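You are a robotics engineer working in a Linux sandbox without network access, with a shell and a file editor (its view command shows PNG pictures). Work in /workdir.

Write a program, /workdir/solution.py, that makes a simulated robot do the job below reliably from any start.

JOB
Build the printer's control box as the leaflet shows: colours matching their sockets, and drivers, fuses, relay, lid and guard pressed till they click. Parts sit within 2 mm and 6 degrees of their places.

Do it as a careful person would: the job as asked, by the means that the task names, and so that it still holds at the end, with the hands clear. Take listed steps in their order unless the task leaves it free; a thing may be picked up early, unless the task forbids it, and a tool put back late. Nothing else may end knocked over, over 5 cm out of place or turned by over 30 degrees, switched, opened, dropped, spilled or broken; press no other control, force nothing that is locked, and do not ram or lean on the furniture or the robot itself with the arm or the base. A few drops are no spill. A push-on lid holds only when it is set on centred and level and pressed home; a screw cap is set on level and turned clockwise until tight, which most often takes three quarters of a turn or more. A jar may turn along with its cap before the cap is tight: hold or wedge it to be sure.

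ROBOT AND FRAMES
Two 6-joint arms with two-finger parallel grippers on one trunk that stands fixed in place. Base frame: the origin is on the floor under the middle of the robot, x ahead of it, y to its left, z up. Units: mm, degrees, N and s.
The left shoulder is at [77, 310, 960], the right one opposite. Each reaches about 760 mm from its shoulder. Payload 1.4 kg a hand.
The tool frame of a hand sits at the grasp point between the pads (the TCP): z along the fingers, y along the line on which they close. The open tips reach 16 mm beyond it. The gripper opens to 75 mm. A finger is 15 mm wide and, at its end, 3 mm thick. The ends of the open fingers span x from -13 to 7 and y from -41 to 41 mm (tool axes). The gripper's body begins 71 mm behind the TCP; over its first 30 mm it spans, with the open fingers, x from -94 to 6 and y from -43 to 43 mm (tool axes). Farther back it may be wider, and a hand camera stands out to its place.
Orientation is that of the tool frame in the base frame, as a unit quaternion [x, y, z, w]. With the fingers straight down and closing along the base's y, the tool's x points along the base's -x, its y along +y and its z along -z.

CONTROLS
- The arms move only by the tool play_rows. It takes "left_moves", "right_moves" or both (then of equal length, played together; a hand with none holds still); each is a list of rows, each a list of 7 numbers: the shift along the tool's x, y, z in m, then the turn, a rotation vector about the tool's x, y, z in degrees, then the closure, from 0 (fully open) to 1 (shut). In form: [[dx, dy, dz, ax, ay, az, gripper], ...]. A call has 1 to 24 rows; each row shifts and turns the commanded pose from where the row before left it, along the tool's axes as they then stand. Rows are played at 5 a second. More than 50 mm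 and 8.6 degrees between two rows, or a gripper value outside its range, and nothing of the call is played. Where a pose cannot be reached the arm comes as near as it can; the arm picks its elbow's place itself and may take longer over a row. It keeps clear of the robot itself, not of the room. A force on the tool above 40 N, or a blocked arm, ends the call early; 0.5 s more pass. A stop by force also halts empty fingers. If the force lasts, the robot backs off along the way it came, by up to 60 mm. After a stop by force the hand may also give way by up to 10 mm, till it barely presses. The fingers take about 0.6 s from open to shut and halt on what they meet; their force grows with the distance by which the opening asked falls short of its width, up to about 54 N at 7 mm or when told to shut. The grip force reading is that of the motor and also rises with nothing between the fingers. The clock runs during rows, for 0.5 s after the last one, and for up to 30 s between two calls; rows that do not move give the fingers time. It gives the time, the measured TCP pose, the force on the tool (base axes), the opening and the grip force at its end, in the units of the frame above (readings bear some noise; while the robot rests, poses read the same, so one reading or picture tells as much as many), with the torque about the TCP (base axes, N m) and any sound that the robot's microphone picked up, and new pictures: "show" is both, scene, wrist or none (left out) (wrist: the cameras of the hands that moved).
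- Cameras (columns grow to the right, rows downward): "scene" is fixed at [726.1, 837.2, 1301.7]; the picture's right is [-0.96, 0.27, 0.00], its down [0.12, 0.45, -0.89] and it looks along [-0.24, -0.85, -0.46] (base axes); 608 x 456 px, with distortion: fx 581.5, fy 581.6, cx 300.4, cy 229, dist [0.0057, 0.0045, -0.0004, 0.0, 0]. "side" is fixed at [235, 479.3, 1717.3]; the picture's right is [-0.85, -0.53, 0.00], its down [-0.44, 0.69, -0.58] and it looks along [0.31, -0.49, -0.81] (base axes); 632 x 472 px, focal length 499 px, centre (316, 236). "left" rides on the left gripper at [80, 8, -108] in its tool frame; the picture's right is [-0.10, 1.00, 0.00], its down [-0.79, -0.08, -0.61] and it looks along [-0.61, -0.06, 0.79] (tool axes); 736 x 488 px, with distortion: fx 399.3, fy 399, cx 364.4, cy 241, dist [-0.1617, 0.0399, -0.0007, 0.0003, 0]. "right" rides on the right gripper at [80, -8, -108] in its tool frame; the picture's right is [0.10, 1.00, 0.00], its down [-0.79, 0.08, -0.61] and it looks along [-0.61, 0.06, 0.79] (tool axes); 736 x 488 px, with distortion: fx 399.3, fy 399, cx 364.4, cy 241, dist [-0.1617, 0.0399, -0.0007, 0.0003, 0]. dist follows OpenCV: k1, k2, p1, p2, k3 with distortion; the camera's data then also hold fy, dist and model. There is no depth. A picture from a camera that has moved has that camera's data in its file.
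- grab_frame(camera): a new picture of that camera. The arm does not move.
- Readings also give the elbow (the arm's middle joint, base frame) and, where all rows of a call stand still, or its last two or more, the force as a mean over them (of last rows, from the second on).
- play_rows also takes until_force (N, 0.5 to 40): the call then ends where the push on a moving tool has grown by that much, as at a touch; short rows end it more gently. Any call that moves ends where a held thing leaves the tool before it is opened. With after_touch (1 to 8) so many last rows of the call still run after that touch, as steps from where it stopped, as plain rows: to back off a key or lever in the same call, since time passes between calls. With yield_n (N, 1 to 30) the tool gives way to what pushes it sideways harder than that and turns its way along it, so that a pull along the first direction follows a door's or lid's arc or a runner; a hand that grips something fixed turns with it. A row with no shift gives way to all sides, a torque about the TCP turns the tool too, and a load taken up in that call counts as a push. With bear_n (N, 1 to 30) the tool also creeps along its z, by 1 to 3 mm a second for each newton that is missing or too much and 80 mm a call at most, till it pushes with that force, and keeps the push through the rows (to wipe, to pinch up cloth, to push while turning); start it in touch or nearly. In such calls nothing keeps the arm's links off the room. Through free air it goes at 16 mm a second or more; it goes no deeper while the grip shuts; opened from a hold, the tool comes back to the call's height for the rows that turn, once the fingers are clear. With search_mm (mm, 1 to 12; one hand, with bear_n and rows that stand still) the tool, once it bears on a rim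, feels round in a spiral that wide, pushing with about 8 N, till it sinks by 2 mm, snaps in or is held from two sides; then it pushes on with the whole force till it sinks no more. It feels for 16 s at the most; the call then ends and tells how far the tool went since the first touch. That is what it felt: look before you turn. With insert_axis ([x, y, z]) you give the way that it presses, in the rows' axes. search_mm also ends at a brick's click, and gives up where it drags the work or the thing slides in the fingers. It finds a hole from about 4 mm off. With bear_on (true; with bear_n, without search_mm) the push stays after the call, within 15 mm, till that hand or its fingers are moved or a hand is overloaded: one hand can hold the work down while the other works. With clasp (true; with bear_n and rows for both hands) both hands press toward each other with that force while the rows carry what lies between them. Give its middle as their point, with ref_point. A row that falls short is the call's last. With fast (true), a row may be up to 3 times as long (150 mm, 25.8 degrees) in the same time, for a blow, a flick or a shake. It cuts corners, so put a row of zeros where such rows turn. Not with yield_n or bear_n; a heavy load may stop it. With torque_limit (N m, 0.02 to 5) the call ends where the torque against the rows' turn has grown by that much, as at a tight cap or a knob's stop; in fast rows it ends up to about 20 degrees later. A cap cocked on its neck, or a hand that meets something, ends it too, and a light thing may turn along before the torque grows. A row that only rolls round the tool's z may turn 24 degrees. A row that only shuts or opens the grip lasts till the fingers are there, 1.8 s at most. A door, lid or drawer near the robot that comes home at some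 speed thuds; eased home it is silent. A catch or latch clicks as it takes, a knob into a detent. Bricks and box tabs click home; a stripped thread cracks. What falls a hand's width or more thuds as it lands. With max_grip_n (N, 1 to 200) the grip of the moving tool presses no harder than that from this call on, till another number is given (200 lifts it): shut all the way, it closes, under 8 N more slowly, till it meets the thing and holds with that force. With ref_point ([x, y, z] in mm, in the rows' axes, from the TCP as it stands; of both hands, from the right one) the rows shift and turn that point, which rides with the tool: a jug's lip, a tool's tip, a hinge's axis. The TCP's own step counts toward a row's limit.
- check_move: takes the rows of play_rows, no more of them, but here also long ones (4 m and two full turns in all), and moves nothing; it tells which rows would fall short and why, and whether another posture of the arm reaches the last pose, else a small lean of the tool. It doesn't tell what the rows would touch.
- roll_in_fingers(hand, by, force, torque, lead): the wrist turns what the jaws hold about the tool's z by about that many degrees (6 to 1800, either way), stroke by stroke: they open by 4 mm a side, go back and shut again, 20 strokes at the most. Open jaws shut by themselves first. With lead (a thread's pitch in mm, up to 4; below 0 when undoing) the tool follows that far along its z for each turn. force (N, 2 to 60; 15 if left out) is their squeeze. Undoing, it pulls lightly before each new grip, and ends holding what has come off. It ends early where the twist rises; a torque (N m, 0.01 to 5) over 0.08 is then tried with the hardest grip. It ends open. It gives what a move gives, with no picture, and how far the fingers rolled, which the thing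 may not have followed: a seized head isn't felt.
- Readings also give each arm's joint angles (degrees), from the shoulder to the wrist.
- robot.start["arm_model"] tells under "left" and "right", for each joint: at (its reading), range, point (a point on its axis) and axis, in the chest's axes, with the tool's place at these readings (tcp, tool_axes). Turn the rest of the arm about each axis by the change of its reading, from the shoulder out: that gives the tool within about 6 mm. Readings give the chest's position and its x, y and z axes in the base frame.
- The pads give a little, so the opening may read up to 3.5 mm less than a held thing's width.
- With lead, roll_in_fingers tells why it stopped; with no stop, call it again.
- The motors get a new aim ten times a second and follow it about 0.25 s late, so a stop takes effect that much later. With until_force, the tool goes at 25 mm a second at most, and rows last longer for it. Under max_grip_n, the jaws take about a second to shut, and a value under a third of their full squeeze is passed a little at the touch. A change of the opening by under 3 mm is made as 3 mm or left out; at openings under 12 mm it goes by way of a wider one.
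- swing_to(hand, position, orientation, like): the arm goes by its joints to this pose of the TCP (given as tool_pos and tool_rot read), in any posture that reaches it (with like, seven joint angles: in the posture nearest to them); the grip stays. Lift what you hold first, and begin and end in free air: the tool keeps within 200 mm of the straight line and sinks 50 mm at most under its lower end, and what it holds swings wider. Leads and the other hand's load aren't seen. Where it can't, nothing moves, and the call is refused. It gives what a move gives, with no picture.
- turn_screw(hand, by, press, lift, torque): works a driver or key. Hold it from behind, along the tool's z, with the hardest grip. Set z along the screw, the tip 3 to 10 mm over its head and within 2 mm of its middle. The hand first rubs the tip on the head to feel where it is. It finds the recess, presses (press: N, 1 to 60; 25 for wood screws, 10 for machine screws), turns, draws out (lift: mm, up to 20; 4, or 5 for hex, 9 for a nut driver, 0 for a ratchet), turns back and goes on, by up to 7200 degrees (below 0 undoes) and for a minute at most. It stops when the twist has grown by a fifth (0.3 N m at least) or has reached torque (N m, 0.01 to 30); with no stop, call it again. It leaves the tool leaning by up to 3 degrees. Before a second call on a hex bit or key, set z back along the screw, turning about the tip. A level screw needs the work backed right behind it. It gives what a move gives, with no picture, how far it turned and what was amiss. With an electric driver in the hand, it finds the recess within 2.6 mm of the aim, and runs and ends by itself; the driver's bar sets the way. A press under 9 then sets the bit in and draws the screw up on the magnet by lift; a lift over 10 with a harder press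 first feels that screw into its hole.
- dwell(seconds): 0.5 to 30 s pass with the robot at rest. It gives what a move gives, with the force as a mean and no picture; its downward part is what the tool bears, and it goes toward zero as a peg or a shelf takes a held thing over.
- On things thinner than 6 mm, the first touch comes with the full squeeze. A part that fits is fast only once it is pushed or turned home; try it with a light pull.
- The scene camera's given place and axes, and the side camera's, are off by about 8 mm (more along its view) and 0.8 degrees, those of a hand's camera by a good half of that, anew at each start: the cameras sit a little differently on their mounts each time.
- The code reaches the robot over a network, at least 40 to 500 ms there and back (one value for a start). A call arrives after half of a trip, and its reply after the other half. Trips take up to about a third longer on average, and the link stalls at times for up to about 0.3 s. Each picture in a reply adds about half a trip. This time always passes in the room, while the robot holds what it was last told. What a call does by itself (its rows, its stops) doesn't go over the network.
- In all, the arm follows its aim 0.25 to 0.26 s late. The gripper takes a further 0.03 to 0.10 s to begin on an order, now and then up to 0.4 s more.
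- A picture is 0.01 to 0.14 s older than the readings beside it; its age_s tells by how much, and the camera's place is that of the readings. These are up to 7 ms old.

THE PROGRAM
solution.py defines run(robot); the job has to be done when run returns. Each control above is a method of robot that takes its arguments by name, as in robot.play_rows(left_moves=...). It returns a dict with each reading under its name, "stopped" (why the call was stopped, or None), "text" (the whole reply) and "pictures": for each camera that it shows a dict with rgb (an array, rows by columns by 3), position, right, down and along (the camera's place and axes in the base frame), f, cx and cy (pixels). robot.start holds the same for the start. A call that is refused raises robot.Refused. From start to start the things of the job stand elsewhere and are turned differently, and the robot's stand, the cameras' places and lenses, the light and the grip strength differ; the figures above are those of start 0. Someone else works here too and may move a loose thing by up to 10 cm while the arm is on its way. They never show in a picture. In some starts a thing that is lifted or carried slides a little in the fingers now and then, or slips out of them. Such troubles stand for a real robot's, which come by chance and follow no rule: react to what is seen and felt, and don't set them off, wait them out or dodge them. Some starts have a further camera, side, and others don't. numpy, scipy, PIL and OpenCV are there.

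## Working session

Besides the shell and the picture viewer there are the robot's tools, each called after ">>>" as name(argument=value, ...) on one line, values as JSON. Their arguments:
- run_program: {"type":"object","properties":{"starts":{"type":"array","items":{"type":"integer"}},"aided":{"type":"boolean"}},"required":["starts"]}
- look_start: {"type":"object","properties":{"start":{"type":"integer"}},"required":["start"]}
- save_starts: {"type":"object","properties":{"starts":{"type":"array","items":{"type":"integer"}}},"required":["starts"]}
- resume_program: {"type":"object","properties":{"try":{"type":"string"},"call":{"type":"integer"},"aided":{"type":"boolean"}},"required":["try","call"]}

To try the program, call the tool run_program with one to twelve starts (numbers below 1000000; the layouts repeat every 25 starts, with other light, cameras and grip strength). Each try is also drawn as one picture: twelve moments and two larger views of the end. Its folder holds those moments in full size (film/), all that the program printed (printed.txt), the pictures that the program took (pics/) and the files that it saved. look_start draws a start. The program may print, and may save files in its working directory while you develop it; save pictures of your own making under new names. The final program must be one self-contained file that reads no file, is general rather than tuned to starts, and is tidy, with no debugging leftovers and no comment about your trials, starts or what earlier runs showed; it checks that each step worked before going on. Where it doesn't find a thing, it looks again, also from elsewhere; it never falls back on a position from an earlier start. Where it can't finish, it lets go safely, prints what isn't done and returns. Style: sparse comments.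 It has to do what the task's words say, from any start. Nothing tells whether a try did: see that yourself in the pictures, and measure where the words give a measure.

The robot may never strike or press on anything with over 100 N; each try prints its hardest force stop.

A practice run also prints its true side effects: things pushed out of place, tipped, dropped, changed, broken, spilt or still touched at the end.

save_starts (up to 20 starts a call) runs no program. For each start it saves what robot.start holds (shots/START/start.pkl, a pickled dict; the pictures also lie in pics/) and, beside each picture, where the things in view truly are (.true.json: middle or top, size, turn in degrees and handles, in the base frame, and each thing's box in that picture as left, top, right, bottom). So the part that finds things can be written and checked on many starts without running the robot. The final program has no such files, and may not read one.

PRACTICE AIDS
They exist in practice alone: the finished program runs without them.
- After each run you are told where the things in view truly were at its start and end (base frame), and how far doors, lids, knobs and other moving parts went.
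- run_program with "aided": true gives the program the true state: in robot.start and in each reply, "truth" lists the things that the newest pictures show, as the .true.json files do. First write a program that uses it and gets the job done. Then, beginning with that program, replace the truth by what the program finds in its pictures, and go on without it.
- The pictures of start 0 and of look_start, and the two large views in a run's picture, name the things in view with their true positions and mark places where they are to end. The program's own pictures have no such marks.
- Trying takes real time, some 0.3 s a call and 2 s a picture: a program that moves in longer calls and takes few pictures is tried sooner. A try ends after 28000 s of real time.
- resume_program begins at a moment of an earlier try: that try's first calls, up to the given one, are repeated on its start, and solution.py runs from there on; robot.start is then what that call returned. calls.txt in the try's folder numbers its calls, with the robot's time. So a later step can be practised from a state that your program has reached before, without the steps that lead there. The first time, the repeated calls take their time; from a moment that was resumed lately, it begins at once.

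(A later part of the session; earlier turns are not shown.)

```bash
cd /workdir && cat src/e_arm.py src/f_find.py
```

```text
# ---------------------------------------------------------------- moving a soft arm

class Trouble(Exception):
    pass


class Arm:
    """q holds the joint angles as read and cmd as commanded; goals are true poses of the tool."""
    STIFFNESS = np.radians([80, 80, 80, 14, 10, 10])

    def __init__(self, robot, name):
        self.robot, self.name, self.kin = robot, name, Kinematics(robot.start, name)
        self.world = self.slot = self.seen_at = self.last = None
        self.lash, self.closure, self.q, self.clicked = 0., 0., self.kin.q0, False
        self.drag = np.zeros((2, 6))
        self.shapes = {}
        self.read(robot.start, False)
        self.view = View(robot.start['pictures'][name])
        self.mount = inv(self.kin.tool(self.q)) @ self.view.given
        self.cmd = self.q

    def shape(self):
        opening = round(self.width * 2) / 2
        if opening not in self.shapes:
            self.shapes[opening] = hand_model(opening)
        return self.shapes[opening]

    def read(self, reply, pictures=True):
        picture = reply.get('pictures', {}).get(self.name) if pictures else None
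        self.view = View(picture) if picture else None
        key = self.name + '_'
        if self.view:
            T = self.view.given @ inv(self.mount)
        else:
            T = pose(reply[key + 'tool_pos'], Rotation.from_quat(reply[key + 'tool_rot']).as_matrix())
        q = self.kin.joints(T)
        if np.isnan(q).any():
            q = np.delete(reply[key + 'joint angles'], 2)
        self.lash, self.q = np.clip(self.lash + (q[0] - self.q[0]) / .2, -1, 1), q
        self.width = reply[key + 'grip_width']
        self.force = np.array(reply.get(key + 'mean force', reply[key + 'ft_force']), float)
        self.clicked |= any(line.startswith('heard') and ('snap' in line or 'click' in line)
                            for line in reply['text'].split('\n'))

    def sync(self, q=None):
        """Make the commanded pose known again by giving it outright."""
        q = self.q if q is None else q
        T = self.kin.tool(q)
        reply = self.robot.swing_to(hand=self.name, position=T[:3, 3].tolist(), like=np.insert(q, 2, 0).tolist(),
                                    orientation=Rotation.from_matrix(T[:3, :3]).as_quat().tolist())
        self.cmd = q
        self.read(reply)

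    def play(self, commands, still=0, show=False, closure=None, **options):
        """Command these joint angles, one set a row."""
        self.closure = self.closure if closure is None else closure
        path = [self.cmd]
        for q in commands:
            if np.isnan(q).any():
                raise Trouble('a pose is out of reach')
            step = inv(self.kin.tool(path[-1])) @ self.kin.tool(q)
            count = int(max(np.linalg.norm(step[:3, 3]) / 45, angle(step) / 7.8)) + 1
            path += list(np.linspace(path[-1], q, count + 1)[1:])
        path = np.array(path + [path[-1]] * still)
        T = self.kin.tool(path)
        steps = untwist(inv(T[:-1]) @ T[1:]) * np.repeat([.001, 180 / np.pi], 3)
        rows = np.c_[np.where(np.abs(steps) < 1e-9, 0, steps), np.full(len(steps), self.closure)].tolist()
        for i in range(0, len(rows), 24):
            last = dict(show='wrist') if show and i + 24 >= len(rows) else {}
            reply = self.robot.play_rows(**{self.name + '_moves': rows[i:i + 24]}, **options, **last)
            self.read(reply)
            if reply['stopped'] or 'out of reach' in reply['text']:
                self.sync()
                raise Trouble('the %s arm was stopped: %s' % (self.name, reply['stopped'] or 'out of reach'))
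        self.cmd = path[-1]

    def look(self, *things, also=()):
        """Track these things in a fresh picture; those in also only serve as landmarks."""
        if self.view is None:
            self.play([], 1, show=True)
        self.last, self.view = self.view, None
        self.world.age(self)
        for thing in also:
            self.world.track(self, self.last, thing, False)
        return [self.world.track(self, self.last, thing) for thing in things]

    def tool(self):
        return self.world.where(self)

    def solve(self, T):
        """The joint readings at which the tool is truly at T."""
        true = q = self.kin.joints(T)
        for _ in range(2):
            q = true - self.world.error(self, q)
        return q

    def friction(self, q, way):
        """How far the command has to lead each joint to keep it moving that way."""
        w = xf(self.kin.tool(q), self.kin.wrist) - self.kin.base
        band = np.array([.27, .5 + .0026 * np.hypot(w[0], w[1]), .95, .9, .9, .9])
        return way * (band + np.where(way > 0, *self.drag))

    def follow(self, qs, show=False, still=3, closure=None, **options):
        """Lead the joints along these readings against their friction, then let them rest."""
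        qs = np.array([self.q, *qs])
        ahead = np.arange(len(qs) - 1)
        commands = []
        for i in ahead:
            rest = qs[min(i + 5, len(qs) - 1)] - qs[max(min(i, len(qs) - 6), 0)]
            commands.append(qs[i + 1] + self.friction(qs[i + 1], np.sign(rest) * (np.abs(rest) > .12)))
        self.play(commands + [commands[-1]] * still + [qs[-1]], 1, show, closure, **options)

    def line(self, A, B):
        return self.solve(between(A, B, np.linspace(0, 1, 16)))

    def glide(self, qs, speed=28, **options):
        """Pass through these readings at about speed mm a row, easing in and out."""
        qs = np.vstack([self.q, qs])
        if np.isnan(qs).any():
            raise Trouble('a pose is out of reach')
        T = self.kin.tool(qs)
        steps = untwist(inv(T[:-1]) @ T[1:]).reshape(-1, 2, 3)
        ends = np.cumsum([0, *(np.linalg.norm(steps, axis=2) * [1, 260]).max(1) + 1e-6])
        left, marks = 0., []
        while left < ends[-1] - .2 or not marks:
            marks.insert(0, ends[-1] - left)
            left += min(speed, 1 + .9 * left, 6 + .5 * (ends[-1] - left))
        self.follow(np.array([np.interp(marks, ends, q) for q in qs.T]).T, **options)

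    def move(self, goal, **options):
        self.glide(self.line(self.tool(), goal), **options)

    def rise(self, height, **options):
        self.move(raised(self.tool(), height), speed=8, **options)

    def nudge(self, dq, show=False):
        """Pulse the joints on by dq and learn their friction from how far they got."""
        q, way = self.q, np.sign(dq)
        rows = 2 if np.abs(dq).max() < .6 else 4
        self.play([q + dq + self.friction(q, way)] * rows + [q + dq], 1, show)
        short = np.clip((dq - (self.q - q)) * way, -.4, .4)
        stuck = np.abs(self.q - q) < .03
        for side, moved in enumerate((way > 0, way < 0)):
            self.drag[side] += moved * np.where(stuck, np.maximum(.6 * short, .1), .5 * short)
        self.drag = np.clip(self.drag, -.6, .8)

    def creep(self, goal, point, mm, degrees, rise=0., tries=14):
        """Bring a point of the tool within mm (x, y, height) of its place at goal, or rise mm above it.

        With a rise, it aims so that lowering the shoulder alone sets the point on its place. x and y are
        along and across the fingers' plane.
        """
        self.drag *= .6
        for attempt in range(tries + 1):
            T = self.tool()
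            level = np.c_[np.cross(goal[:3, 1], UP), goal[:3, 1], UP].T
            A = np.kron(np.eye(2), level @ T[:3, :3]) @ adjoint(pose(-point))
            J = A @ self.kin.jacobian(self.q + self.world.error(self, self.q))
            miss = np.r_[level @ (xf(goal, point) - xf(T, point)), level @ rotvec(goal[:3, :3] @ T[:3, :3].T)]
            W = np.eye(6)
            if rise:
                W[:2, 2] = -J[:2, 1] / J[2, 1]
            miss = W @ miss + rise * np.eye(6)[2]
            scale = 1 / np.r_[mm, np.radians(degrees)] / (1 + max(0, attempt - 6) * .12)
            J, miss = scale[:, None] * (W @ J), scale * miss
            if np.abs(miss).max() < 1 or attempt == tries:
                return np.abs(miss).max() < 1
            best = np.inf, None
            for chosen in itertools.product((0, 1), repeat=6):
                K = J * chosen
                noise = (K * K).sum(0)
                dq = np.linalg.solve(K.T @ K + np.diag(.03 * noise + .01), K.T @ miss)
                cost = ((miss - K @ dq) ** 2).sum() + noise @ (.06 ** 2 + .03 * dq ** 2)
                if any(chosen) and cost < best[0]:
                    best = cost, dq
            self.nudge(np.clip(best[1], -2.5, 2.5))

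    def grip(self, opening, force=None, show=False):
        options = {} if force is None else dict(max_grip_n=force)
        self.play([], 5 if force else 3, show, 1 - opening / 75, **options)

    def sink(self, mm):
        """Lower the hand by the shoulder alone."""
        dq = np.eye(6)[1] * mm / -(self.tool()[2, :3] @ self.kin.jacobian(self.q)[:3, 1])
        self.play([self.q + self.friction(self.q, np.sign(dq)) + dq * share for share in (.3, .6, 1, 1)], 2)

    def press(self, force, point):
        """Lead the joints so that a point of the tool pushes straight down with this force."""
        J = self.tool()[:3, :3] @ (adjoint(pose(-point)) @ self.kin.jacobian(self.q))[:3]
        way = np.sign(np.linalg.lstsq(self.kin.jacobian(self.q), np.r_[-self.tool()[2, :3], 0, 0, 0], rcond=None)[0])
        lead = -J[2] * force * (180 / np.pi / 1000) / self.STIFFNESS
        goal = self.q + lead + .7 * self.friction(self.q, way * [0, 1, 1, 1, 0, 0])
        self.play([(self.cmd + goal) / 2, goal], 3)

    def relax(self, **options):
        self.play([(self.cmd + self.q) / 2, self.q], 2, **options)
# ---------------------------------------------------------------- finding things

def resting_turns(model):
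    """Rotations at which a small part lies still: on its feet, its head or one of its sides."""
    return [np.eye(3), spin(0, 180)] + [spin(axis, side) for axis in (0, 1) for side in (90, -90)]


class Finder:
    def __init__(self, world, trays):
        self.world, self.trays = world, trays

    def floor(self, point):
        """The height of the table or tray under a point."""
        on = any((np.abs(xf(inv(self.world.where(t)), point)[:2]) < t.model.half[:2]).all()
                 for t in self.trays if t.T is not None)
        return TRAY if on else TABLE

    def lay(self, model, point, R):
        """The pose of a model that rests at this turn with its middle over the point."""
        low = ((model.corners - model.centre) @ R[2]).min()
        return pose(np.r_[point[:2], self.floor(point) - low] - R @ model.centre, R)

    def settle(self, thing):
        """Let a thing that has been set down tip onto its nearest face."""
        T = self.world.where(thing)
        normal = max((R[2] for R in resting_turns(thing.model)), key=lambda n: n @ T[2, :3])
        R = rot(np.cross(T[:3, :3] @ normal, UP)) @ T[:3, :3]
        R = rot(np.cross(R @ normal, UP)) @ R
        self.world.put(thing, self.lay(thing.model, xf(T, thing.model.centre), R), (3, 3, .3), (.3, .3, 3))
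```

```bash
cd /workdir && cat src/g_job.py
```

```text
# ---------------------------------------------------------------- the job

HAND, SPREADS = hand_points()
SQUARE = (0, 90, 180, 270)
GIVE = .12  # mm that an arm sinks by its readings, but not in truth, for a newton


class Missing(Trouble):
    def __init__(self, thing, arm):
        super().__init__('the %s is not where it was' % thing.name)
        self.thing, self.arm = thing, arm


class Slipped(Trouble):
    def __init__(self, thing, arm, held):
        super().__init__('the %s has slipped' % thing.name)
        self.thing, self.arm, self.held = thing, arm, held


def hold(point, yaw, tilt):
    R = aim(yaw, tilt)
    return pose(np.asarray(point, float) - R @ PINCH, R)


def tilt_of(T):
    return np.degrees(np.arctan2(-T[..., 2, 0], -T[..., 2, 2]))


def outline(model):
    """Points all round a model's lower side."""
    ring = model.corners[ConvexHull(model.corners[:, :2]).vertices]
    P = np.vstack([np.linspace(a, b, 2 + int(np.linalg.norm(b - a) / 8)) for a, b in zip(ring, np.roll(ring, 1, 0))])
    return np.vstack([P * [1, 1, 0], P * [.5, .5, 0], model.corners])


class Plan:
    """An arm, its tool's pose in the part's frame, the width that it grips and where the part goes."""

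    def __init__(self, arm, grasp, width, place):
        self.arm, self.grasp, self.width, self.place = arm, grasp, width, place
        self.opening = min(75, width + 17)


class Job:
    def __init__(self, robot):
        self.robot = robot
        self.left, self.right = self.arms = [Arm(robot, 'left'), Arm(robot, 'right')]
        walls = [((x, s * 46.5, 16), yaw, 3, abs(x) / 5) for x in (-32, -16, 0, 16, 32) for s in (1, -1) for yaw in (0, 180)]
        walls += [((s * 60.4, y, 16), yaw, 3, 3 + abs(y) / 5) for y in (-17, 0, 20) for s in (1, -1) for yaw in (90, 270)]
        self.case = Thing('case', case_model(), BLUE, 1, walls, .52)
        self.board = Thing('board', board_model(), GREEN, 1, [((2, -9, 17), yaw, 20 if yaw % 180 else 13, 0 if yaw % 180 else 8)
                                                             for yaw in SQUARE], .45)
        self.board.goes_on(self.case, flat(0, -.1, 11.85), 6.5, False)
        model, grips = driver_model(), [((0, 0, 17), yaw, 12 if yaw % 180 else 13, 0 if yaw % 180 else 25) for yaw in SQUARE]
        self.drivers = [Thing('driver %d' % (k + 1), model, BLUE, 1, grips, .52).goes_on(self.board, flat(x, y, 3.1), 7.2)
                        for k, (x, y) in enumerate(DRIVER_SOCKETS)]
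        grips = [((0, 0, 15.5), yaw, 6.3 if yaw % 180 else 19, 0 if yaw % 180 else 25) for yaw in SQUARE]
        self.fuses = [Thing(name, fuse_model(colour), colour, 2, grips, .52).goes_on(self.board, flat(x, y, 2.5), 7.7)
                      for (name, (x, y)), colour in zip(FUSE_SOCKETS.items(), (RED, YELLOW))]
        grips = [(spin(2, yaw) @ [x, 0, 17.5], yaw, 15.2 if yaw % 180 else 19, abs(x) * 2 + (0 if yaw % 180 else 6))
                 for yaw in SQUARE for x in (0, 3, -3)]
        self.relay = Thing('relay', relay_model(), BLUE, 2, grips).goes_on(self.board, flat(*RELAY_SOCKET, 3.1), 7.2)
        self.lid = Thing('lid', lid_model(), ORANGE, 2, [((0, 0, 36), yaw, 52, 0) for yaw in SQUARE])
        self.lid.goes_on(self.case, flat(0, 0, 17), 5)
        self.fan = Thing('fan', fan_model(), None, 4, [((0, 0, z), yaw, 40, 4 * z) for yaw in SQUARE for z in (7.3, 8.8)], .45)
        self.fan.goes_on(self.lid, flat(0, 0, 38.9), 16.5, False)
        self.guard = Thing('guard', guard_model(), None, 4, [((0, 0, z), yaw, 40, 4 * z) for yaw in SQUARE for z in (7, 8.5)], .55)
        self.guard.goes_on(self.lid, flat(0, 0, 48.9), 6.5)
        self.trays = [Thing('tray', tray_model()) for _ in range(2)]
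        self.todo = [self.board, *self.drivers, *self.fuses, self.relay, self.lid, self.fan, self.guard]
        self.world = World(self.arms, [self.case, *self.todo, *self.trays])
        self.finder = Finder(self.world, self.trays)
        self.parked = set()

    # -- getting about

    def terrain(self, without=()):
        return Terrain(self.world, self.trays, without)

    def load(self, arm):
        return next((t for t in self.world.things if t.parent is arm), None)

    def in_hand(self, part):
        return inv(part.parent.tool()) @ self.world.where(part)

    def park(self, arm):
        if arm not in self.parked:
            side = np.sign(arm.kin.base[1])
            self.cross(arm, hold((270, side * 400, 950), side * 20, 0))
            self.parked.add(arm)

    def travel(self, arm, goal, **options):
        self.park(self.right if arm is self.left else self.left)
        self.parked.discard(arm)
        self.cross(arm, goal, **options)

    def cross(self, arm, goal, **options):
        """Go up, across at the lowest level that is clear, and down."""
        terrain, start, part = self.terrain(), arm.tool(), self.load(arm)
        points = np.vstack([HAND + SPREADS * arm.width, HAND + SPREADS * 75 * (1 - options.get('closure', arm.closure))]
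                           + ([xf(self.in_hand(part), outline(part.model))] if part else []))
        for level in min(start[2, 3], goal[2, 3]) + np.arange(0, 200, 8):
            A, B = (raised(T, max(0, level - T[2, 3])) for T in (start, goal))
            qs = np.linspace(arm.solve(A), arm.solve(B), 50)
            if terrain.room(arm.kin.tool(qs + self.world.error(arm, qs)), points).min() > 15:
                break
        arm.glide(np.vstack([arm.line(start, A), qs, arm.line(B, goal)]), **options)

    def view_from(self, arm, point, height, turn=0):
        """A pose within reach from which the camera sees the point below the fingers, or None."""
        radial = np.degrees(np.arctan2(*(point - arm.kin.base)[1::-1]))
        for tilt, back in ((5, 0), (15, 0), (22, 20), (30, 40), (35, 80)):
            goal = hold(point + UP * height - spin(2, radial + turn)[:, 0] * back, radial + turn, tilt)
            if arm.kin.slack(arm.solve(goal)) > 2:
                return goal
        return None

    # -- planning

    def strain(self, arm, T):
        """What it costs to work with the tool at these poses; infinite beyond the reach."""
        slack = arm.kin.slack(arm.solve(T))
        cost = np.abs(tilt_of(T) - 6) / 2 + np.maximum(14 - slack, 0) * 1.5
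        return np.where((slack > 4) & (np.abs(T[..., 2, 1]) < .2) & (T[..., 2, 2] < -.5), cost, np.inf)

    def plan(self, part, places, costs=0, arms=None, start=None):
        """The cheapest way to take a part and bring it to one of these places, or None."""
        start = self.world.where(part) if start is None else start
        tilts = np.arange(-180, 180, 3)
        grasps = np.concatenate([hold(point, yaw, tilts) for point, yaw, _, _ in part.grips])
        widths, extra = np.repeat([g[2:] for g in part.grips], len(tilts), 0).T
        here, there, found = self.terrain(), self.terrain([part]), []
        for arm in arms or self.arms:
            cost = self.strain(arm, start @ grasps) + extra
            i = np.flatnonzero(np.isfinite(cost))
            room = np.min([here.room(start @ grasps[i], HAND + SPREADS * np.minimum(widths[i] + gap, 75)[:, None, None])
                           for gap in (12, 17)], 0) if len(i) else np.zeros(0)
            cost[i] += 4 * np.maximum(2.5 - room, 0)
            i = i[room > .8]
            tools = places[None] @ grasps[i, None]
            level = (np.abs(tools[..., 2, 1]) < .05) & (tools[..., 2, 2] < -.5)
            g, p = np.nonzero(level)
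            total = cost[i[g]] + np.broadcast_to(costs, len(places))[p] + self.strain(arm, tools[g, p])
            order = np.argsort(total)[:np.isfinite(total).sum()]
            for k in np.array_split(order, len(order) // 400 + 1):
                room = there.room(tools[g[k], p[k]], HAND + SPREADS * (widths[i[g[k]]] + 8)[:, None, None])
                k = k[room > 2]
                if len(k):
                    j = i[g[k[0]]]
                    found.append((total[k[0]], Plan(arm, grasps[j], widths[j], places[p[k[0]]])))
                    break
        return min(found, key=lambda f: f[0])[1] if found else None

    def seats(self, part):
        return self.world.where(part.base) @ part.seat @ flat(0, 0, 0, np.arange(part.turns) * 360 / part.turns)

    def least_tilt(self, arm, places, point, yaws):
        """For each place of the case, the least tilt at which the arm reaches a point of it."""
        tilts = np.arange(0, 41, 2)
        tools = places[:, None, None] @ hold(point, np.array(yaws)[:, None], tilts)
        return np.where(arm.kin.slack(arm.solve(tools)) > 12, tilts, 60).min((1, 2))

    def awkwardness(self, places):
        """How badly the arms have to stretch or twist to fill the case at these places."""
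        turn = np.abs(wrap(np.degrees(np.arctan2(places[:, 1, 0], places[:, 0, 0])) + 100))
        needs = [self.least_tilt(self.left, places, (x, 21, 32), [90]) for x in (-36, 36)]
        needs += [self.least_tilt(self.right, places, (*RELAY_SOCKET, 32), SQUARE) - 2,
                  self.least_tilt(self.right, places, (0, 0, 53), SQUARE) - 6]
        return np.max(needs, 0) + .2 * np.sum(needs, 0) + turn / 10 + np.maximum(turn - 40, 0)

    def case_places(self):
        """Places for the case on the bare table between the trays, as near the front as it goes."""
        terrain = self.terrain([self.case])
        middles = np.array([self.world.where(tray)[:3, 3] for tray in self.trays])
        rim = outline(self.case.model) * [1.13, 1.16, 0]
        places = []
        for yaw in np.arange(0, 360, 7.5):
            depth = (np.abs(spin(2, yaw)[0, :2]) * self.case.model.half[:2]).sum()
            x, y = np.meshgrid(middles[:, 0].mean() - 105 + depth + np.arange(0, 130, 10),
                               np.arange(*np.sort(middles[:, 1]) + [200, -200], 6))
            T = pose(np.stack([x, y, 0 * x + TABLE], -1), spin(2, yaw))
            free = terrain.under(xf(T, rim)).max(-1) < TABLE + 1
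            places += [row[ok][0] for row, ok in zip(T, free) if ok.any()]
        return np.reshape(places, (-1, 4, 4))

    def rests(self, part, arm):
        """Places to set a small part down, on its feet if possible, and their costs."""
        terrain = self.terrain([part])
        grid = np.mgrid[-130:131:20, -65:66:13, 4:5].reshape(3, -1).T
        spots = np.vstack([xf(self.world.where(tray), grid) for tray in self.trays])
        around = np.c_[np.vstack([disc(0, 0, r, 24) for r in (0, 10, 20, 29)]), np.zeros(96)]
        spots = spots[terrain.under(spots[:, None] + around).max(1) < TRAY + 1.5]
        stretch = np.abs(np.linalg.norm((spots - arm.kin.base)[:, :2], axis=1) - 340)
        chosen = []
        for k in np.argsort(stretch):
            if len(chosen) < 7 and all(np.linalg.norm(spots[k] - spots[j]) > 35 for j in chosen):
                chosen.append(k)
        turns = [(spin(axis, lean), abs(lean) * 2.5) for axis in (0, 1) for lean in np.arange(-15, 16, 3)]
        turns += [(spin(axis, side + lean), 200 + abs(lean)) for axis in (0, 1) for side in (90, -90) for lean in (-21, 0, 21)]
        places, costs = [], []
        for k, (R, cost), yaw in itertools.product(chosen, turns, range(0, 360, 15)):
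            R = spin(2, yaw) @ R
            P = (part.model.corners - part.model.centre) @ R.T
            places.append(pose(spots[k] - R @ part.model.centre - UP * P[:, 2].min(), R))
            feet_away = -R[:2, 2] @ unit((spots[k] - arm.kin.base)[:2])
            costs.append(cost + stretch[k] / 15 + (cost >= 200) * 100 * (1 - feet_away))
        return np.reshape(places, (-1, 4, 4)), np.array(costs)

    # -- handling

    def neighbours(self, arm, *but):
        eye = self.world.locate(arm)[0][:3, 3]
        return [t for t in (self.case, *self.todo) if t not in but and t.T is not None and t.parent is None
                and np.linalg.norm(self.world.where(t)[:3, 3] - eye) < 250]

    def take(self, part, plan):
        arm, world = plan.arm, self.world
        planned = world.where(part)
        for height in (65, 24, 3):
            goal = raised(world.where(part) @ plan.grasp, height) @ pose((0, 0, -.4 * height * (height > 3)))
            if height == 65:
                self.travel(arm, goal, show=True, closure=0)
            else:
                arm.move(goal, speed=8 if height == 3 else 20, show=True, closure=1 - plan.opening / 75)
            if not arm.look(part, also=self.neighbours(arm, part))[0]:
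                raise Missing(part, arm)
            moved = inv(planned) @ world.where(part)
            if height == 65 and (angle(moved) > 12 or np.linalg.norm(moved[:3, 3]) > 25):
                raise Trouble('the %s lies elsewhere' % part.name)
        arm.creep(world.where(part) @ plan.grasp, PINCH, (1, .7, .7), (1, 1.5, 1.5))
        arm.grip(0, 45)
        world.attach(part, arm)
        world.loosen(part, (.5, .5, .2), (1.2, 1.2, 1.5))
        if not -3.5 < arm.width - plan.width < 2.5:
            self.let_go(part, plan.opening)
            raise Missing(part, arm)
        arm.rise(22, show=True)
        self.check_hold(part, plan.width)

    def check_hold(self, part, width, *others):
        """Look at a held part and at others; tells whether those are seen."""
        arm = part.parent
        self.world.unsettle(part, .06)
        seen = arm.look(part, *others)
        if not seen[0] or arm.width < width - 3.5:
            raise Slipped(part, arm, arm.width > max(width - 3.5, .8))
        return all(seen[1:])

    def let_go(self, part, opening, onto=None, height=40):
        arm = part.parent
        arm.grip(min(opening, 75), 45)
        self.world.attach(part, onto)
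        arm.rise(height, show=True)
        return arm

    def set_down(self, part, plan):
        """Put a held part on the table or a tray, and see where it comes to rest."""
        arm, world = plan.arm, self.world
        self.travel(arm, raised(plan.place, 18) @ inv(self.in_hand(part)), show=True)
        self.check_hold(part, plan.width)
        arm.move(raised(plan.place, 3) @ inv(self.in_hand(part)), speed=8)
        point = self.in_hand(part) @ [*part.model.centre, 1]
        arm.creep(raised(plan.place, 3) @ inv(self.in_hand(part)), point[:3], (2.5, 2.5, 1.2), (1.5, 1.5, 3))
        arm.sink(4)
        arm.relax()
        self.let_go(part, plan.opening)
        self.finder.settle(part)
        if not arm.look(part)[0]:
            raise Missing(part, arm)

    def gap(self, part, seat):
        """Where the part is, seen from its seat."""
        return inv(self.world.where(part.base) @ seat) @ self.world.where(part)

    def line_up(self, part, plan, seat, offset):
        """Bring a held part just over its seat."""
        arm, world = plan.arm, self.world

        def goal(height):
            return raised(world.where(part.base) @ seat @ pose((*offset, 0)), part.depth + height) @ inv(self.in_hand(part))

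        def check():
            world.unsettle(world.root(part.base), .03)
            if not self.check_hold(part, plan.width, part.base):
                raise Missing(part.base, arm)

        if np.linalg.norm(self.gap(part, seat)[:3, 3]) > part.depth + 20:
            self.travel(arm, goal(30), show=True)
            check()
        arm.move(goal(8), speed=12, show=True)
        check()
        for _ in range(4):
            there = arm.creep(goal(0), self.in_hand(part)[:3, 3], (.35, .25, .8), (1, 1, .6 * min(1, 25 / part.model.half[0])), 2.5)
            before = self.gap(part, seat)
            check()
            if there and np.abs((before - self.gap(part, seat))[:2, 3]).max() < .35:
                break

    def push_home(self, part, seat):
        """Lower and press a part that is lined up. False if it only rests on the rim."""
        arm, point = part.parent, self.in_hand(part)[:3, 3]
        arm.clicked = False
        arm.sink(self.gap(part, seat)[2, 3] - part.depth + 1)
        forces = (3, 6, 10, 14, 18, 22, 26, 28) if part.clicks else (1.5, 2.5, 3, 4, 4, 4, 5, 5)
        heights = []
        for force in forces:
            arm.press(force, point)
            heights.append(self.gap(part, seat)[2, 3] + GIVE * force)
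            entered = heights[-1] < part.depth - 3 or heights[-1] < heights[0] - 1.2
            if arm.clicked if part.clicks else heights[-1] < 1 and force > 2:
                break
            if not entered and len(heights) == 4:
                break
        arm.relax()
        self.world.strain(arm, force / 2)
        self.world.unsettle(part, .3)
        self.world.unsettle(self.world.root(part.base), .3)
        return entered or arm.clicked

    def insert(self, part, plan):
        arm, world = plan.arm, self.world
        seats = inv(world.where(part.base)) @ self.seats(part)
        seat = min(seats, key=lambda S: angle(inv(world.where(part.base) @ S) @ plan.place))
        for offset in ((0, 0), (0, 0), (0, 1), (0, -1), (.7, 0), (-.7, 0), (0, 2), (0, -2)):
            self.line_up(part, plan, seat, offset)
            if self.push_home(part, seat):
                break
            arm.rise(6)
        else:
            raise Trouble('the %s does not go in' % part.name)
        self.let_go(part, plan.width + 8, part.base)

    def fetch(self, part):
        """Take a part in a grip with which it can be seated; stand it up first where it lies."""
        for _ in range(4):
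            plan = self.plan(part, self.seats(part))
            if plan:
                self.take(part, plan)
                return plan
            arm = self.right if self.world.where(part)[1, 3] < self.world.where(self.case)[1, 3] else self.left
            plan = self.plan(part, *self.rests(part, arm), [arm])
            if plan is None:
                break
            self.take(part, plan)
            self.set_down(part, plan)
        raise Trouble('there is no way to bring the %s to its place' % part.name)

    def place_case(self):
        for _ in range(4):
            places = self.case_places()
            costs = self.awkwardness(places)
            now = self.awkwardness(self.world.where(self.case)[None])[0]
            if now < costs.min() + 8:
                return
            plan = self.plan(self.case, places[costs < now], 4 * costs[costs < now])
            if plan is None:
                raise Trouble('there is no way to move the case')
            self.take(self.case, plan)
            self.set_down(self.case, plan)
```

```bash
cd /workdir && cat dev/core.py dev/show.py dev/hooks.py dev/aid.py dev/t10.py dev/lk.py dev/truth.py
```

```text
import glob,pickle,sys,time,json
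for _f in sorted(glob.glob('/workdir/src/[a-z]_*.py')): exec(compile(open(_f).read(),_f,'exec'))
np.set_printoptions(precision=2,suppress=True,linewidth=170)
exec(open('/workdir/dev/show.py').read())
def draw(view,items,scale=3,box=None,margin=15,others=(),gamma=.8,dots=True):
    im=(255*(view.image[...,::-1].clip(0,255)/255)**gamma).astype(np.uint8)
    U=[view.pixel(xf(T,m.edges(view,T,[o for o in items if o[1] is not T]+list(others))['P'])) for m,T in items]
    if box is None:
        uv=np.vstack(U+[np.zeros((0,2))])
        if not len(uv): uv=np.array([[0,0],view.size])
        box=np.r_[np.maximum(uv.min(0)-margin,0),uv.max(0)+margin]
    box=np.array(box).astype(int)
    im=cv2.resize(im[box[1]:box[3],box[0]:box[2]],None,fx=scale,fy=scale,interpolation=cv2.INTER_CUBIC)
    for uv,c in zip(U,[(0,255,255),(255,0,255),(255,255,0),(255,255,255)]*5):
        for p in ((uv-box[:2]+.5)*scale-.5 if dots else ()): cv2.circle(im,tuple(np.rint(p*16).astype(int)),10 if scale>1.5 else 6,c,-1,cv2.LINE_AA,4)
    return np.ascontiguousarray(im[::-1,::-1])
def sheet(ims,cols,fn,scale=1,label=True):
    ims=[cv2.resize(im,None,fx=scale,fy=scale,interpolation=cv2.INTER_CUBIC if scale>1 else cv2.INTER_AREA) if scale!=1 else im.copy() for im in ims]
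    H=max(i.shape[0] for i in ims);W=max(i.shape[1] for i in ims)
    out=np.zeros((H*((len(ims)+cols-1)//cols),W*cols,3),np.uint8)
    for i,im in enumerate(ims):
        if label: cv2.putText(im,str(i if label is True else label[i]),(4,18),0,.6,(0,255,255),2)
        out[i//cols*H:i//cols*H+im.shape[0],i%cols*W:i%cols*W+im.shape[1]]=im
    cv2.imwrite(fn,out)
def info(mm,deg): return np.linalg.inv(spread(mm,deg))
def locate(view,model,T,prior,span=20,others=(),scales=(1,),turns=(0,),blur=1):
    best=[]
    for k in scales:
        for a in turns:
            T1=T@pose(model.centre,spin(2,a))@pose(-model.centre);T1[:3,3]+=xf(T,model.centre)*(k-1)
            best.append(sweep(view,model,T1,span,others,blur))
    best.sort(key=lambda b:-b[0])
    return max((Fit(view,model,T1,T1,prior,others,(5*blur,4,3,2,1.5)) for s,T1 in best[:3]),key=lambda r:r.score)
def ba(make,par,VT,fixed=(),iters=6,prior=None,reach=(3,2,1.5),T0s=None,sig=2.,others=None):
    prior=info(20,5) if prior is None else prior
    keys=[k for k in par if k not in fixed];par=dict(par);VT=list(VT)
    from scipy.spatial import cKDTree
    for it in range(iters):
        M=make(**par);dP=[]
        for k in keys:
            M2=make(**{**par,k:par[k]+1e-3});d,j=cKDTree(M2.P).query(M.P);dP.append((M2.P[j]-M.P)/1e-3*(d<.01)[:,None])
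        dP=np.array(dP);A=np.eye(len(keys))/sig**2;b=np.zeros(len(keys));sc=[];rms=[]
        for j,(v,T) in enumerate(VT):
            F=Fit(v,M,T,T0s[j] if T0s else T,prior,others[j] if others else (),reach);VT[j]=(v,F.T);sc.append(F.score);E=F.edges
            if E is None or F.score<.25: continue
            J=E['J'];G=np.einsum('nc,knc->nk',J[:,:3],dP[:,E['i']]);w=E['used']*2
            Hi=np.linalg.inv((J*w[:,None]).T@J+prior);C=(G*w[:,None]).T@J
            A+=(G*w[:,None]).T@G-C@Hi@C.T;b+=G.T@(w*E['miss']);rms.append(np.sqrt((w*E['miss']**2).sum()/w.sum()))
        for k,x in zip(keys,np.linalg.solve(A,b)): par[k]+=x*1.2
    print('scores',np.array(sc),'rms',np.mean(rms))
    print(', '.join('%s=%.2f'%(k,par[k]) for k in par))
    return par,VT
def reading(o,h): return pose(o[h+'_tool_pos'],Rotation.from_quat(o[h+'_tool_rot']).as_matrix())
import pickle, time
np.set_printoptions(precision=2, suppress=True, linewidth=190)
LOOKS=[];VERB=[1];CUR={}
_match=World.match
def match(self,view,model,T,S,others,slack=5):
    f=_match(self,view,model,T,S,others,slack);CUR.setdefault('fits',[]).append(f);return f
World.match=match
_track=World.track
def track(self,arm,view,thing,widen=True):
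    CUR['fits']=[];r=_track(self,arm,view,thing,widen)
    if widen or r is False: CUR.setdefault('log',[]).append('%s %s'%(thing.name,'-' if r is None else ('' if r else 'NO ')+'/'.join('%.2f,s%.0f'%(f.score,f.surprise) for f in CUR['fits'] if f is not None and f.seen)+' n%d'%CUR['fits'][0].seen))
    return r
World.track=track
_look=Arm.look
def look(self,*things,also=()):
    CUR['log']=[];r=_look(self,*things,also=also);w=self.world
    items=[(t.model,w.relative(self,t)[0]) for t in (*things,*also) if t.T is not None]
    others=[s for s in w.screens(self) if not any(s[0] is m and np.allclose(s[1],T) for m,T in items)]
    n=len(LOOKS);LOOKS.append(1)
    cv2.imwrite('look%03d.jpg'%n,draw(self.last,items,1.5,[40,20,824,532],others=others),[1,88])
    with open('looks.pkl','ab') as fh: pickle.dump(dict(n=n,hand=self.name,q=self.q,width=self.width,pic=CUR.get('pic'+self.name),x=w.x.copy(),cam=w.locate(self)[0],tool=self.tool(),things={t.name:(w.where(t),getattr(t.parent,'name',None)) for t in w.things if t.T is not None}),fh)
    if VERB[0]: LOG('  look%03d'%n,self.name[0],'; '.join(CUR['log']))
    return r
Arm.look=look
_read=Arm.read
def read(self,reply,pictures=True):
    _read(self,reply,pictures);CUR['t']=reply['time'];CUR['reply']=reply
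    if 'truth' in reply: CUR['truth']=reply['truth']
    if self.view is not None: CUR['pic'+self.name]=reply['pictures'][self.name]
    extra=[l for l in reply['text'].split('\n') if not l.startswith(('left_','right_','chest','time','left joints','right joints','truth'))]
    if extra and pictures: LOG('   >>',extra)
Arm.read=read
_f=[]
def LOG(*a):
    with open('log.txt','a') as fh: print('%6.1f'%CUR.get('t',0),*a,file=fh)

def err(A,B): return untwist(inv(A)@B)*[1,1,1,57.3,57.3,57.3]
def wrapm(cls,name,fn):
    old=getattr(cls,name)
    def new(self,*a,**k):
        t=CUR.get('t',0);c=time.process_time();r=old(self,*a,**k);CUR['dt']=CUR.get('t',0)-t;CUR['cpu']=time.process_time()-c;fn(self,r,*a,**k);return r
    setattr(cls,name,new)
_nudge=Arm.nudge
def nudge(self,dq,show=False):
    q=self.q;d=self.drag.copy();_nudge(self,dq,show);CUR['nn']=CUR.get('nn',0)+1
    with open('nudges.pkl','ab') as fh: pickle.dump((self.name,q,dq,self.q-q,d,self.force,CUR['nn']),fh)
Arm.nudge=nudge
def _cr(s,r,*a,**k): LOG('  creep',r,CUR.get('nn',0));CUR['nn']=0
wrapm(Arm,'creep',_cr)
def _pl(s,r,part,places,*a,**k):
    if r is None: LOG('PLAN',part.name,None,len(places),'cpu %.1f'%CUR['cpu']);return
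    A=s.world.where(part)@r.grasp;B=r.place@r.grasp;CUR['seat']=None
    LOG('PLAN',part.name,r.arm.name,'w',r.width,'tilt %.0f %.0f'%(tilt_of(A),tilt_of(B)),r.arm.solve(A).round(),r.arm.solve(B).round(),'to',r.place[:3,3].round(),'yaw %.0f up %.2f'%(heading(r.place),r.place[2,2]),'cpu %.1f'%CUR['cpu'])
wrapm(Job,'plan',_pl)
wrapm(Job,'take',lambda s,r,part,plan:LOG(' took',part.name,plan.arm.width,err(inv(plan.grasp),s.in_hand(part))))
wrapm(Job,'set_down',lambda s,r,part,plan:LOG(' set',part.name,err(plan.place,s.world.where(part))))
_gap=Job.gap
def gap(s,part,seat): CUR['gap']=(s,part,seat);return _gap(s,part,seat)
Job.gap=gap
def G(): return err(np.eye(4),_gap(*CUR['gap']))
wrapm(Job,'line_up',lambda s,r,part,plan,seat,off:LOG(' lined',part.name,off,G()))
wrapm(Arm,'sink',lambda s,r,mm:LOG('  sink',G()[:3] if 'gap' in CUR else '',s.force))
wrapm(Arm,'press',lambda s,r,f,p:LOG('  press',f,'%.2f'%(G()[2]+GIVE*f),G()[:2],s.force))
def aid(job,truth,sig=8):
    w=job.world;tr={}
    for t in truth: tr.setdefault(t['name'],[]).append(t)
    def put(th,t,z=None): w.put(th,flat(*t['centre'][:2],z or t['foot_top_z'][0],t['yaw']),(sig,sig,.3),(.3,.3,3))
    for th,n in((job.board,'main board'),(job.case,'controller case'),(job.lid,'case lid'),(job.fan,'case fan'),(job.guard,'fan guard'),(job.trays[0],'board tray'),(job.trays[1],'lid tray')):
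        if n in tr: put(th,tr[n][0])
    for d,t in zip(job.drivers,sorted(tr.get('stepper driver',[]),key=lambda t:(t['centre'][1]//20,t['centre'][0]))): put(d,t,TRAY)
    for d,t in zip(job.fuses,sorted(tr.get('blade fuse',[]),key=lambda t:t['centre'][0])): put(d,t,TRAY-.5);w.loosen(d,0,1.5)
    return tr
exec(open('/workdir/dev/core.py').read());exec(open('/workdir/dev/aid.py').read())
sys.path.insert(0,'/workdir/dev');from truth import truth
class Fake: pass
def desc(j,part,p):
    if p is None: return 'NONE'
    A=j.world.where(part)@p.grasp;B=p.place@p.grasp
    return '%s%d/%d'%(p.arm.name[0],tilt_of(A),tilt_of(B))
for s in (range(25) if len(sys.argv)<2 else map(int,sys.argv[1:])):
    r=Fake();r.start=pickle.load(open(f'/workdir/shots/{s}/start.pkl','rb'));j=Job(r);w=j.world;t0=time.time()
    D=truth(s);tr=aid(j,[t for v in D.values() for t in v])
    if any(t.T is None for t in j.trays): continue
    out=[]
    for k in range(4):
        pl=j.case_places();c=j.awkwardness(pl);now=j.awkwardness(w.where(j.case)[None])[0]
        if now<c.min()+8: break
        p=j.plan(j.case,pl[c<now],4*c[c<now]);out.append(desc(j,j.case,p))
        if p is None: break
        j.case.T=p.place
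    print(s,'case',out,j.case.T[:2,3].round(),'%.0f'%heading(j.case.T),'awk %.0f/%.0f'%(now,c.min()),end=' | ')
    for part in j.todo:
        if part is j.relay:
            t=tr['relay'][0];res=[]
            for yaw in(t['yaw'],t['yaw']+90,t['yaw']+180,t['yaw']+270):
                part.T=j.finder.lay(part.model,np.array(t['centre']),spin(2,yaw)@spin(1,90));o=[]
                for k in range(4):
                    p=j.plan(part,j.seats(part))
                    if p: o.append(desc(j,part,p));break
                    p=j.plan(part,*j.rests(part,j.right),[j.right]);o.append(desc(j,part,p))
                    if p is None: break
                    part.T=p.place;j.finder.settle(part)
                res.append(','.join(o))
            print('[',' '.join(res),']',end=' ')
        elif part.T is None: print('?',end=' ');continue
        else: p=j.plan(part,j.seats(part));print(desc(j,part,p).split('/')[0],end=' ')
        part.T=j.seats(part)[0]
    print('%.0fs'%(time.time()-t0))
import sys,cv2,numpy as np,glob
exec(open('/workdir/dev/show.py').read())
d=glob.glob('/workdir/runs/%s*'%sys.argv[1])[0];ns=[int(a) for a in sys.argv[2].split(',')];mode=sys.argv[3] if len(sys.argv)>3 else 'f'
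ims=[cv2.imread(f'{d}/look{n:03d}.jpg') for n in ns]
if mode=='c': sheet([i[250:700,340:840] for i in ims],3,'/workdir/v/a.png',label=ns)
else: sheet(ims,2 if len(ns)<5 else 3,'/workdir/v/a.png',.7 if len(ns)<5 else .5,label=ns)
import json,glob,pickle,numpy as np
def truth(s):
    th={}
    for f in glob.glob(f'/workdir/shots/{s}/pics/*.true.json'):
        for t in json.load(open(f))['things']: th[(t['name'],tuple(t['centre']))]=t
    D={}
    for (n,c),t in sorted(th.items()): D.setdefault(n,[]).append(t)
    return D
if __name__=='__main__':
    for s in range(25):
        D=truth(s);f=lambda n:'%4d %4d %4d'%(*D[n][0]['centre'][:2],D[n][0]['yaw']) if n in D else ' '*14
        print('%2d'%s,' | '.join(f(n) for n in('board tray','lid tray','controller case','case lid','case fan','fan guard','relay')),D['relay'][0]['foot_top_z'][0] if 'relay' in D else '')
```

```bash
cd /workdir && cat dev/x3.py && python dev/truth.py && ls runs shots v | head -120
```

```text
PINCH=np.array([-1.,0,12])
def hold(point,yaw,tilt):
    R=aim(yaw,tilt);return pose(np.array(point)-R@PINCH,R)
def up(T,h): return pose([0,0,h])@T
def err(A,B): return untwist(inv(A)@B)*[1,1,1,57.3,57.3,57.3]
def run(robot):
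    L,R=Arm(robot,'left'),Arm(robot,'right')
    board=Thing('board',board_model());case=Thing('case',case_model());dm=driver_model()
    drivers=[Thing('driver%d'%i,dm) for i in range(4)];fuses=[Thing('red fuse',fuse_model(RED)),Thing('yellow fuse',fuse_model(YELLOW))]
    w=World([L,R],[board,case,*drivers,*fuses])
    tr={}
    for t in robot.start['truth']: tr.setdefault(t['name'],[]).append(t)
    put=lambda th,t,z:w.put(th,flat(*t['centre'][:2],z,t['yaw']),(8,8,.3),(.3,.3,3))
    put(board,tr['main board'][0],TRAY);put(case,tr['controller case'][0],TABLE)
    for d,t in zip(drivers,sorted(tr['stepper driver'],key=lambda t:(t['centre'][1]//20,t['centre'][0]))): put(d,t,TRAY)
    for d,t in zip(fuses,sorted(tr['blade fuse'],key=lambda t:t['centre'][0])): put(d,t,TRAY-.5);w.loosen(d,0,1.5)
    for a in(L,R):
        LOG(w.calibrate(a,a.view),w.calibrate(a,a.view),w.x[a.slot[25:]]);a.view=None;a.sync()
    R.move(hold([300,-400,930],0,0))
    tilt=12
    def pick(a,th,point,opening,near=()):
        G=hold(point,90,tilt)
        for h in(70,25):
            a.move(up(w.where(th)@G,h)@pose([0,0,-.4*h]),show=True,closure=1-(75 if h>50 else opening)/75);a.look(th,*near)
        a.move(up(w.where(th)@G,3),speed=8,show=True);a.look(th,*near)
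        t=CUR['t'];ok=a.creep(w.where(th)@G,PINCH,(1,.5,.8),(1,1.5,1.5));LOG('creep',ok,CUR['t']-t,err(w.where(th)@G,a.tool()))
        a.grip(0,40,True);LOG('width',a.width)
        w.attach(th,a);w.loosen(th,(.5,.7,.2),(1.5,1,1.5));a.look(th)
        LOG('in hand',err(inv(G),inv(a.tool())@w.where(th)))
        a.move(up(a.tool(),35),speed=10,show=True);w.loosen(th,.2,.5);a.look(th)
        LOG('in hand',err(inv(G),inv(a.tool())@w.where(th)))
    def probe(a,th,base,S,touch,offs):
        def goal(h=0): return up(w.where(base)@S@pose([*off,0]),h)@inv(inv(a.tool())@w.where(th))
        def pt(): return (inv(a.tool())@w.where(th))[:3,3]
        def rel(): return err(w.where(base)@S,w.where(th))
        VERB[0]=0;off=(0,0)
        a.move(goal(touch+30),speed=20,show=True);a.look(base,th)
        for off in offs:
            a.move(up(a.tool(),9) if rel()[2]<15 else goal(touch+10),goal(touch+7),speed=6,show=True);w.loosen(th,.3,.7);w.loosen(base,(.5,.5,0),(0,0,.5));a.look(base,th)
            for i in range(2):
                t=CUR['t'];ok=a.creep(goal(touch+.7),pt(),(.25,.25,.7),(1,1,.5),rise=1.5);a.look(base,th)
            r0=rel();T0=w.where(base)
            dq=np.eye(6)[1]*(rel()[2]-touch+.5)/6.5
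            a.play([a.q+a.friction(a.q,np.sign(dq))+dq*k for k in(.3,.6,1,1)],2,True);w.loosen(base,(.3,.3,0),(0,0,.3));w.loosen(th,.1,.5);a.look(base,th);r1=rel()
            zs=[]
            for F in(3,6,9):
                way=np.sign(a.solve(up(a.tool(),-3))-a.q)*[0,1,1,1,0,0]
                c=a.q+a.lean(-UP*F,pt())+a.friction(a.q,way)*.7
                a.play([(a.cmd+c)/2,c],3,F==9);zs.append(rel()[2])
            w.strain(a,F);w.loosen(base,(1,1,0),(0,0,1));w.loosen(th,.4,1);a.look(base,th)
            LOG(th.name,off,'before',r0[:3],'touch',r1[:3],'read',np.array(zs),'seen',rel(),'base',err(T0,w.where(base))[[0,1,5]],'look',len(LOOKS)-1)
            a.play([(a.cmd+a.q)/2,a.q],2);w.strain(a,F)
            c=a.q+a.lean(UP*3,pt());a.play([c],3)
            if a.sounds: break
        a.move(up(a.tool(),30),speed=8)
    try:
        L.move(up(w.where(board)@hold([2,-9,17],90,0),130),show=True);L.look(board,case,*drivers,*fuses)
        L.move(up(w.where(board)@hold([-30,-9,17],90,10),50),show=True);L.look(board,case,*drivers,*fuses)
        offs=[(0,2.5),(0,-2.5),(1.6,0),(-1.6,0),(0,1.7),(0,-1.7),(1.1,0),(-1.1,0),(0,1),(0,-1),(.6,0)]
        for d,S,p,op,touch in((drivers[0],flat(-36,21,2.95),[0,0,17],30,6.15),(fuses[0],flat(-38,-20,2.45),[0,0,16],25,6.65)):
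            pick(L,d,p,op,[t for t in drivers+fuses if t.parent is None and t is not d])
            probe(L,d,board,S,touch,offs)
            L.move(hold([430,350,828],0,10));L.move(up(L.tool(),-55),speed=8);L.grip(30);w.attach(d,None);d.T=None;L.move(up(L.tool(),60))
    except Trouble as e: LOG('TROUBLE',e)
 0  535  211  -90 |  524 -288  -91 |  602  -50 -179 |  529 -210  -91 |  564 -421  -38 |  560 -313 -135 |  524 -511 -102 750.0
 1  464  331  -93 |  461 -205  -91 |  472   55  102 |  453 -110  126 |  420 -242  -91 |  467 -410 -113 |  458 -344  104 754.0
 2  510  286  -88 |  518 -265  -90 |  567    1  -83 |  556 -204  -95 |  478 -303  -90 |  489 -368    8 |  542 -440  168 750.0
 3  429  266  -92 |  418 -262  -92 |  398    9   15 |  426 -184  -92 |  376 -298  -92 |  478 -287   19 |  481 -391  153 754.0
 4                |  507 -284  -89 |  611   -3  172 |  510 -206  -89 |  465 -396 -164 |  548 -321  -89 |  631 -351  -66 750.0
 5  410  331  -85 |  405 -209  -89 |  404   60   55 |  377 -192  -60 |  386 -328  -93 |  450 -328  -68 |  457 -401 -171 750.0
 6  379  210  -88 |  370 -301  -86 |  411  -39  -89 |  384 -217   33 |  334 -430  150 |  361 -335  -51 |  483 -507   98 750.0
 7  524  221  -97 |  519 -320  -93 |  540  -40 -167 |  528 -242  -93 |  481 -388  156 |  560 -405  143 |  470 -458  143 754.0
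 8  523  269  -94 |  521 -294  -87 |  598  -17  -77 |  543 -237   13 |  484 -334  -87 |  494 -418  -56 |  600 -385  130 754.0
 9  480  274  -89 |  463 -241  -92 |  513    6  -15 |  470 -163  -92 |  518 -448    1 |  413 -375  -27 |  484 -386   73 754.0
10  450  221  -89 |  451 -325  -89 |  485  -49    7 |  424 -235  103 |  433 -363   46 |  515 -350  149 |  591 -366  159 750.0
11  467  325  -94 |  470 -237  -87 |  457   36 -151 |  433 -141  -41 |  450 -318  -32 |  512 -272  -87 |  546 -375  132 754.0
12  414  284  -96 |  416 -287  -88 |  526  -32  159 |  417 -209  -88 |  435 -322 -110 |  396 -421 -169 |  472 -422   -6 754.0
13  460  238  -89 |  465 -270  -91 |  519  -11  -16 |  483 -171 -176 |  468 -369  -43 |  505 -308  -91 |  429 -422  131 754.0
14  411  235  -83 |  415 -327  -88 |  418  -34  155 |  435 -232 -159 |  388 -439 -101 |  396 -348  124 |  550 -520  -97 750.0
15                |                |  545   95 -173 |  470  -65  -90 |  422 -363   30 |  496 -211  135 |  420 -319   78 750.0
16  502  185  -89 |  514 -394  -90 |  531 -108   86 |  519 -316  -90 |  474 -432  -90 |  459 -501 -148 |  520 -408   55 754.0
17  395  332  -90 |  422 -227  -90 |  463   45   28 |  446 -158  -19 |  379 -340 -110 |  469 -275   87 |  363 -285 -163 754.0
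18  523  274  -87 |  524 -262  -90 |  600   -7  -13 |  527 -170  171 |  501 -399  105 |  543 -321   72 |  594 -464  117 750.0
19  424  167  -94 |  419 -354  -92 |  493 -100  -89 |  426 -277  -92 |  363 -431  120 |  481 -489  -17 |  402 -504  -94 754.0
20  420  328  -87 |                |  506   56  158 |  430 -120  -91 |  415 -333   97 |  492 -242  149 |  428 -249 -140 754.0
21  437  300  -89 |  400 -265  -91 |  438    4   96 |  381 -226  -78 |  363 -398  142 |  434 -377  -24 |  529 -366   84 750.0
22  495  338  -89 |                |  623   58   72 |  525 -214    7 |  461 -336   78 |  556 -322   52 |  496 -391 -177 750.0
23  447  184  -91 |  468 -365  -90 |  546  -96  -15 |  473 -287  -90 |  414 -445 -132 |  514 -425  -85 |  585 -549   55 750.0
24  477  329  -95 |  468 -259  -94 |  449    8  -36 |  478 -181  -94 |  517 -362   69 |  440 -284    9 |  445 -347 -130 754.0
runs:
003_start0
004_start6
005_start0
006_start0
007_start0
008_start6
009_start6
010_start6
011_start6

shots:
0
1
10
11
12
13
14
15
16
17
18
19
2
20
21
22
23
24
25
26
3
4
5
50
6
7
8
9

v:
a.png
b.png
boardT.pkl
c.png
cal6.pkl
case.png
caseT.pkl
drvT.pkl
left.pkl
left2.pkl
lid.png
lidT.pkl
right.pkl
right2.pkl
```

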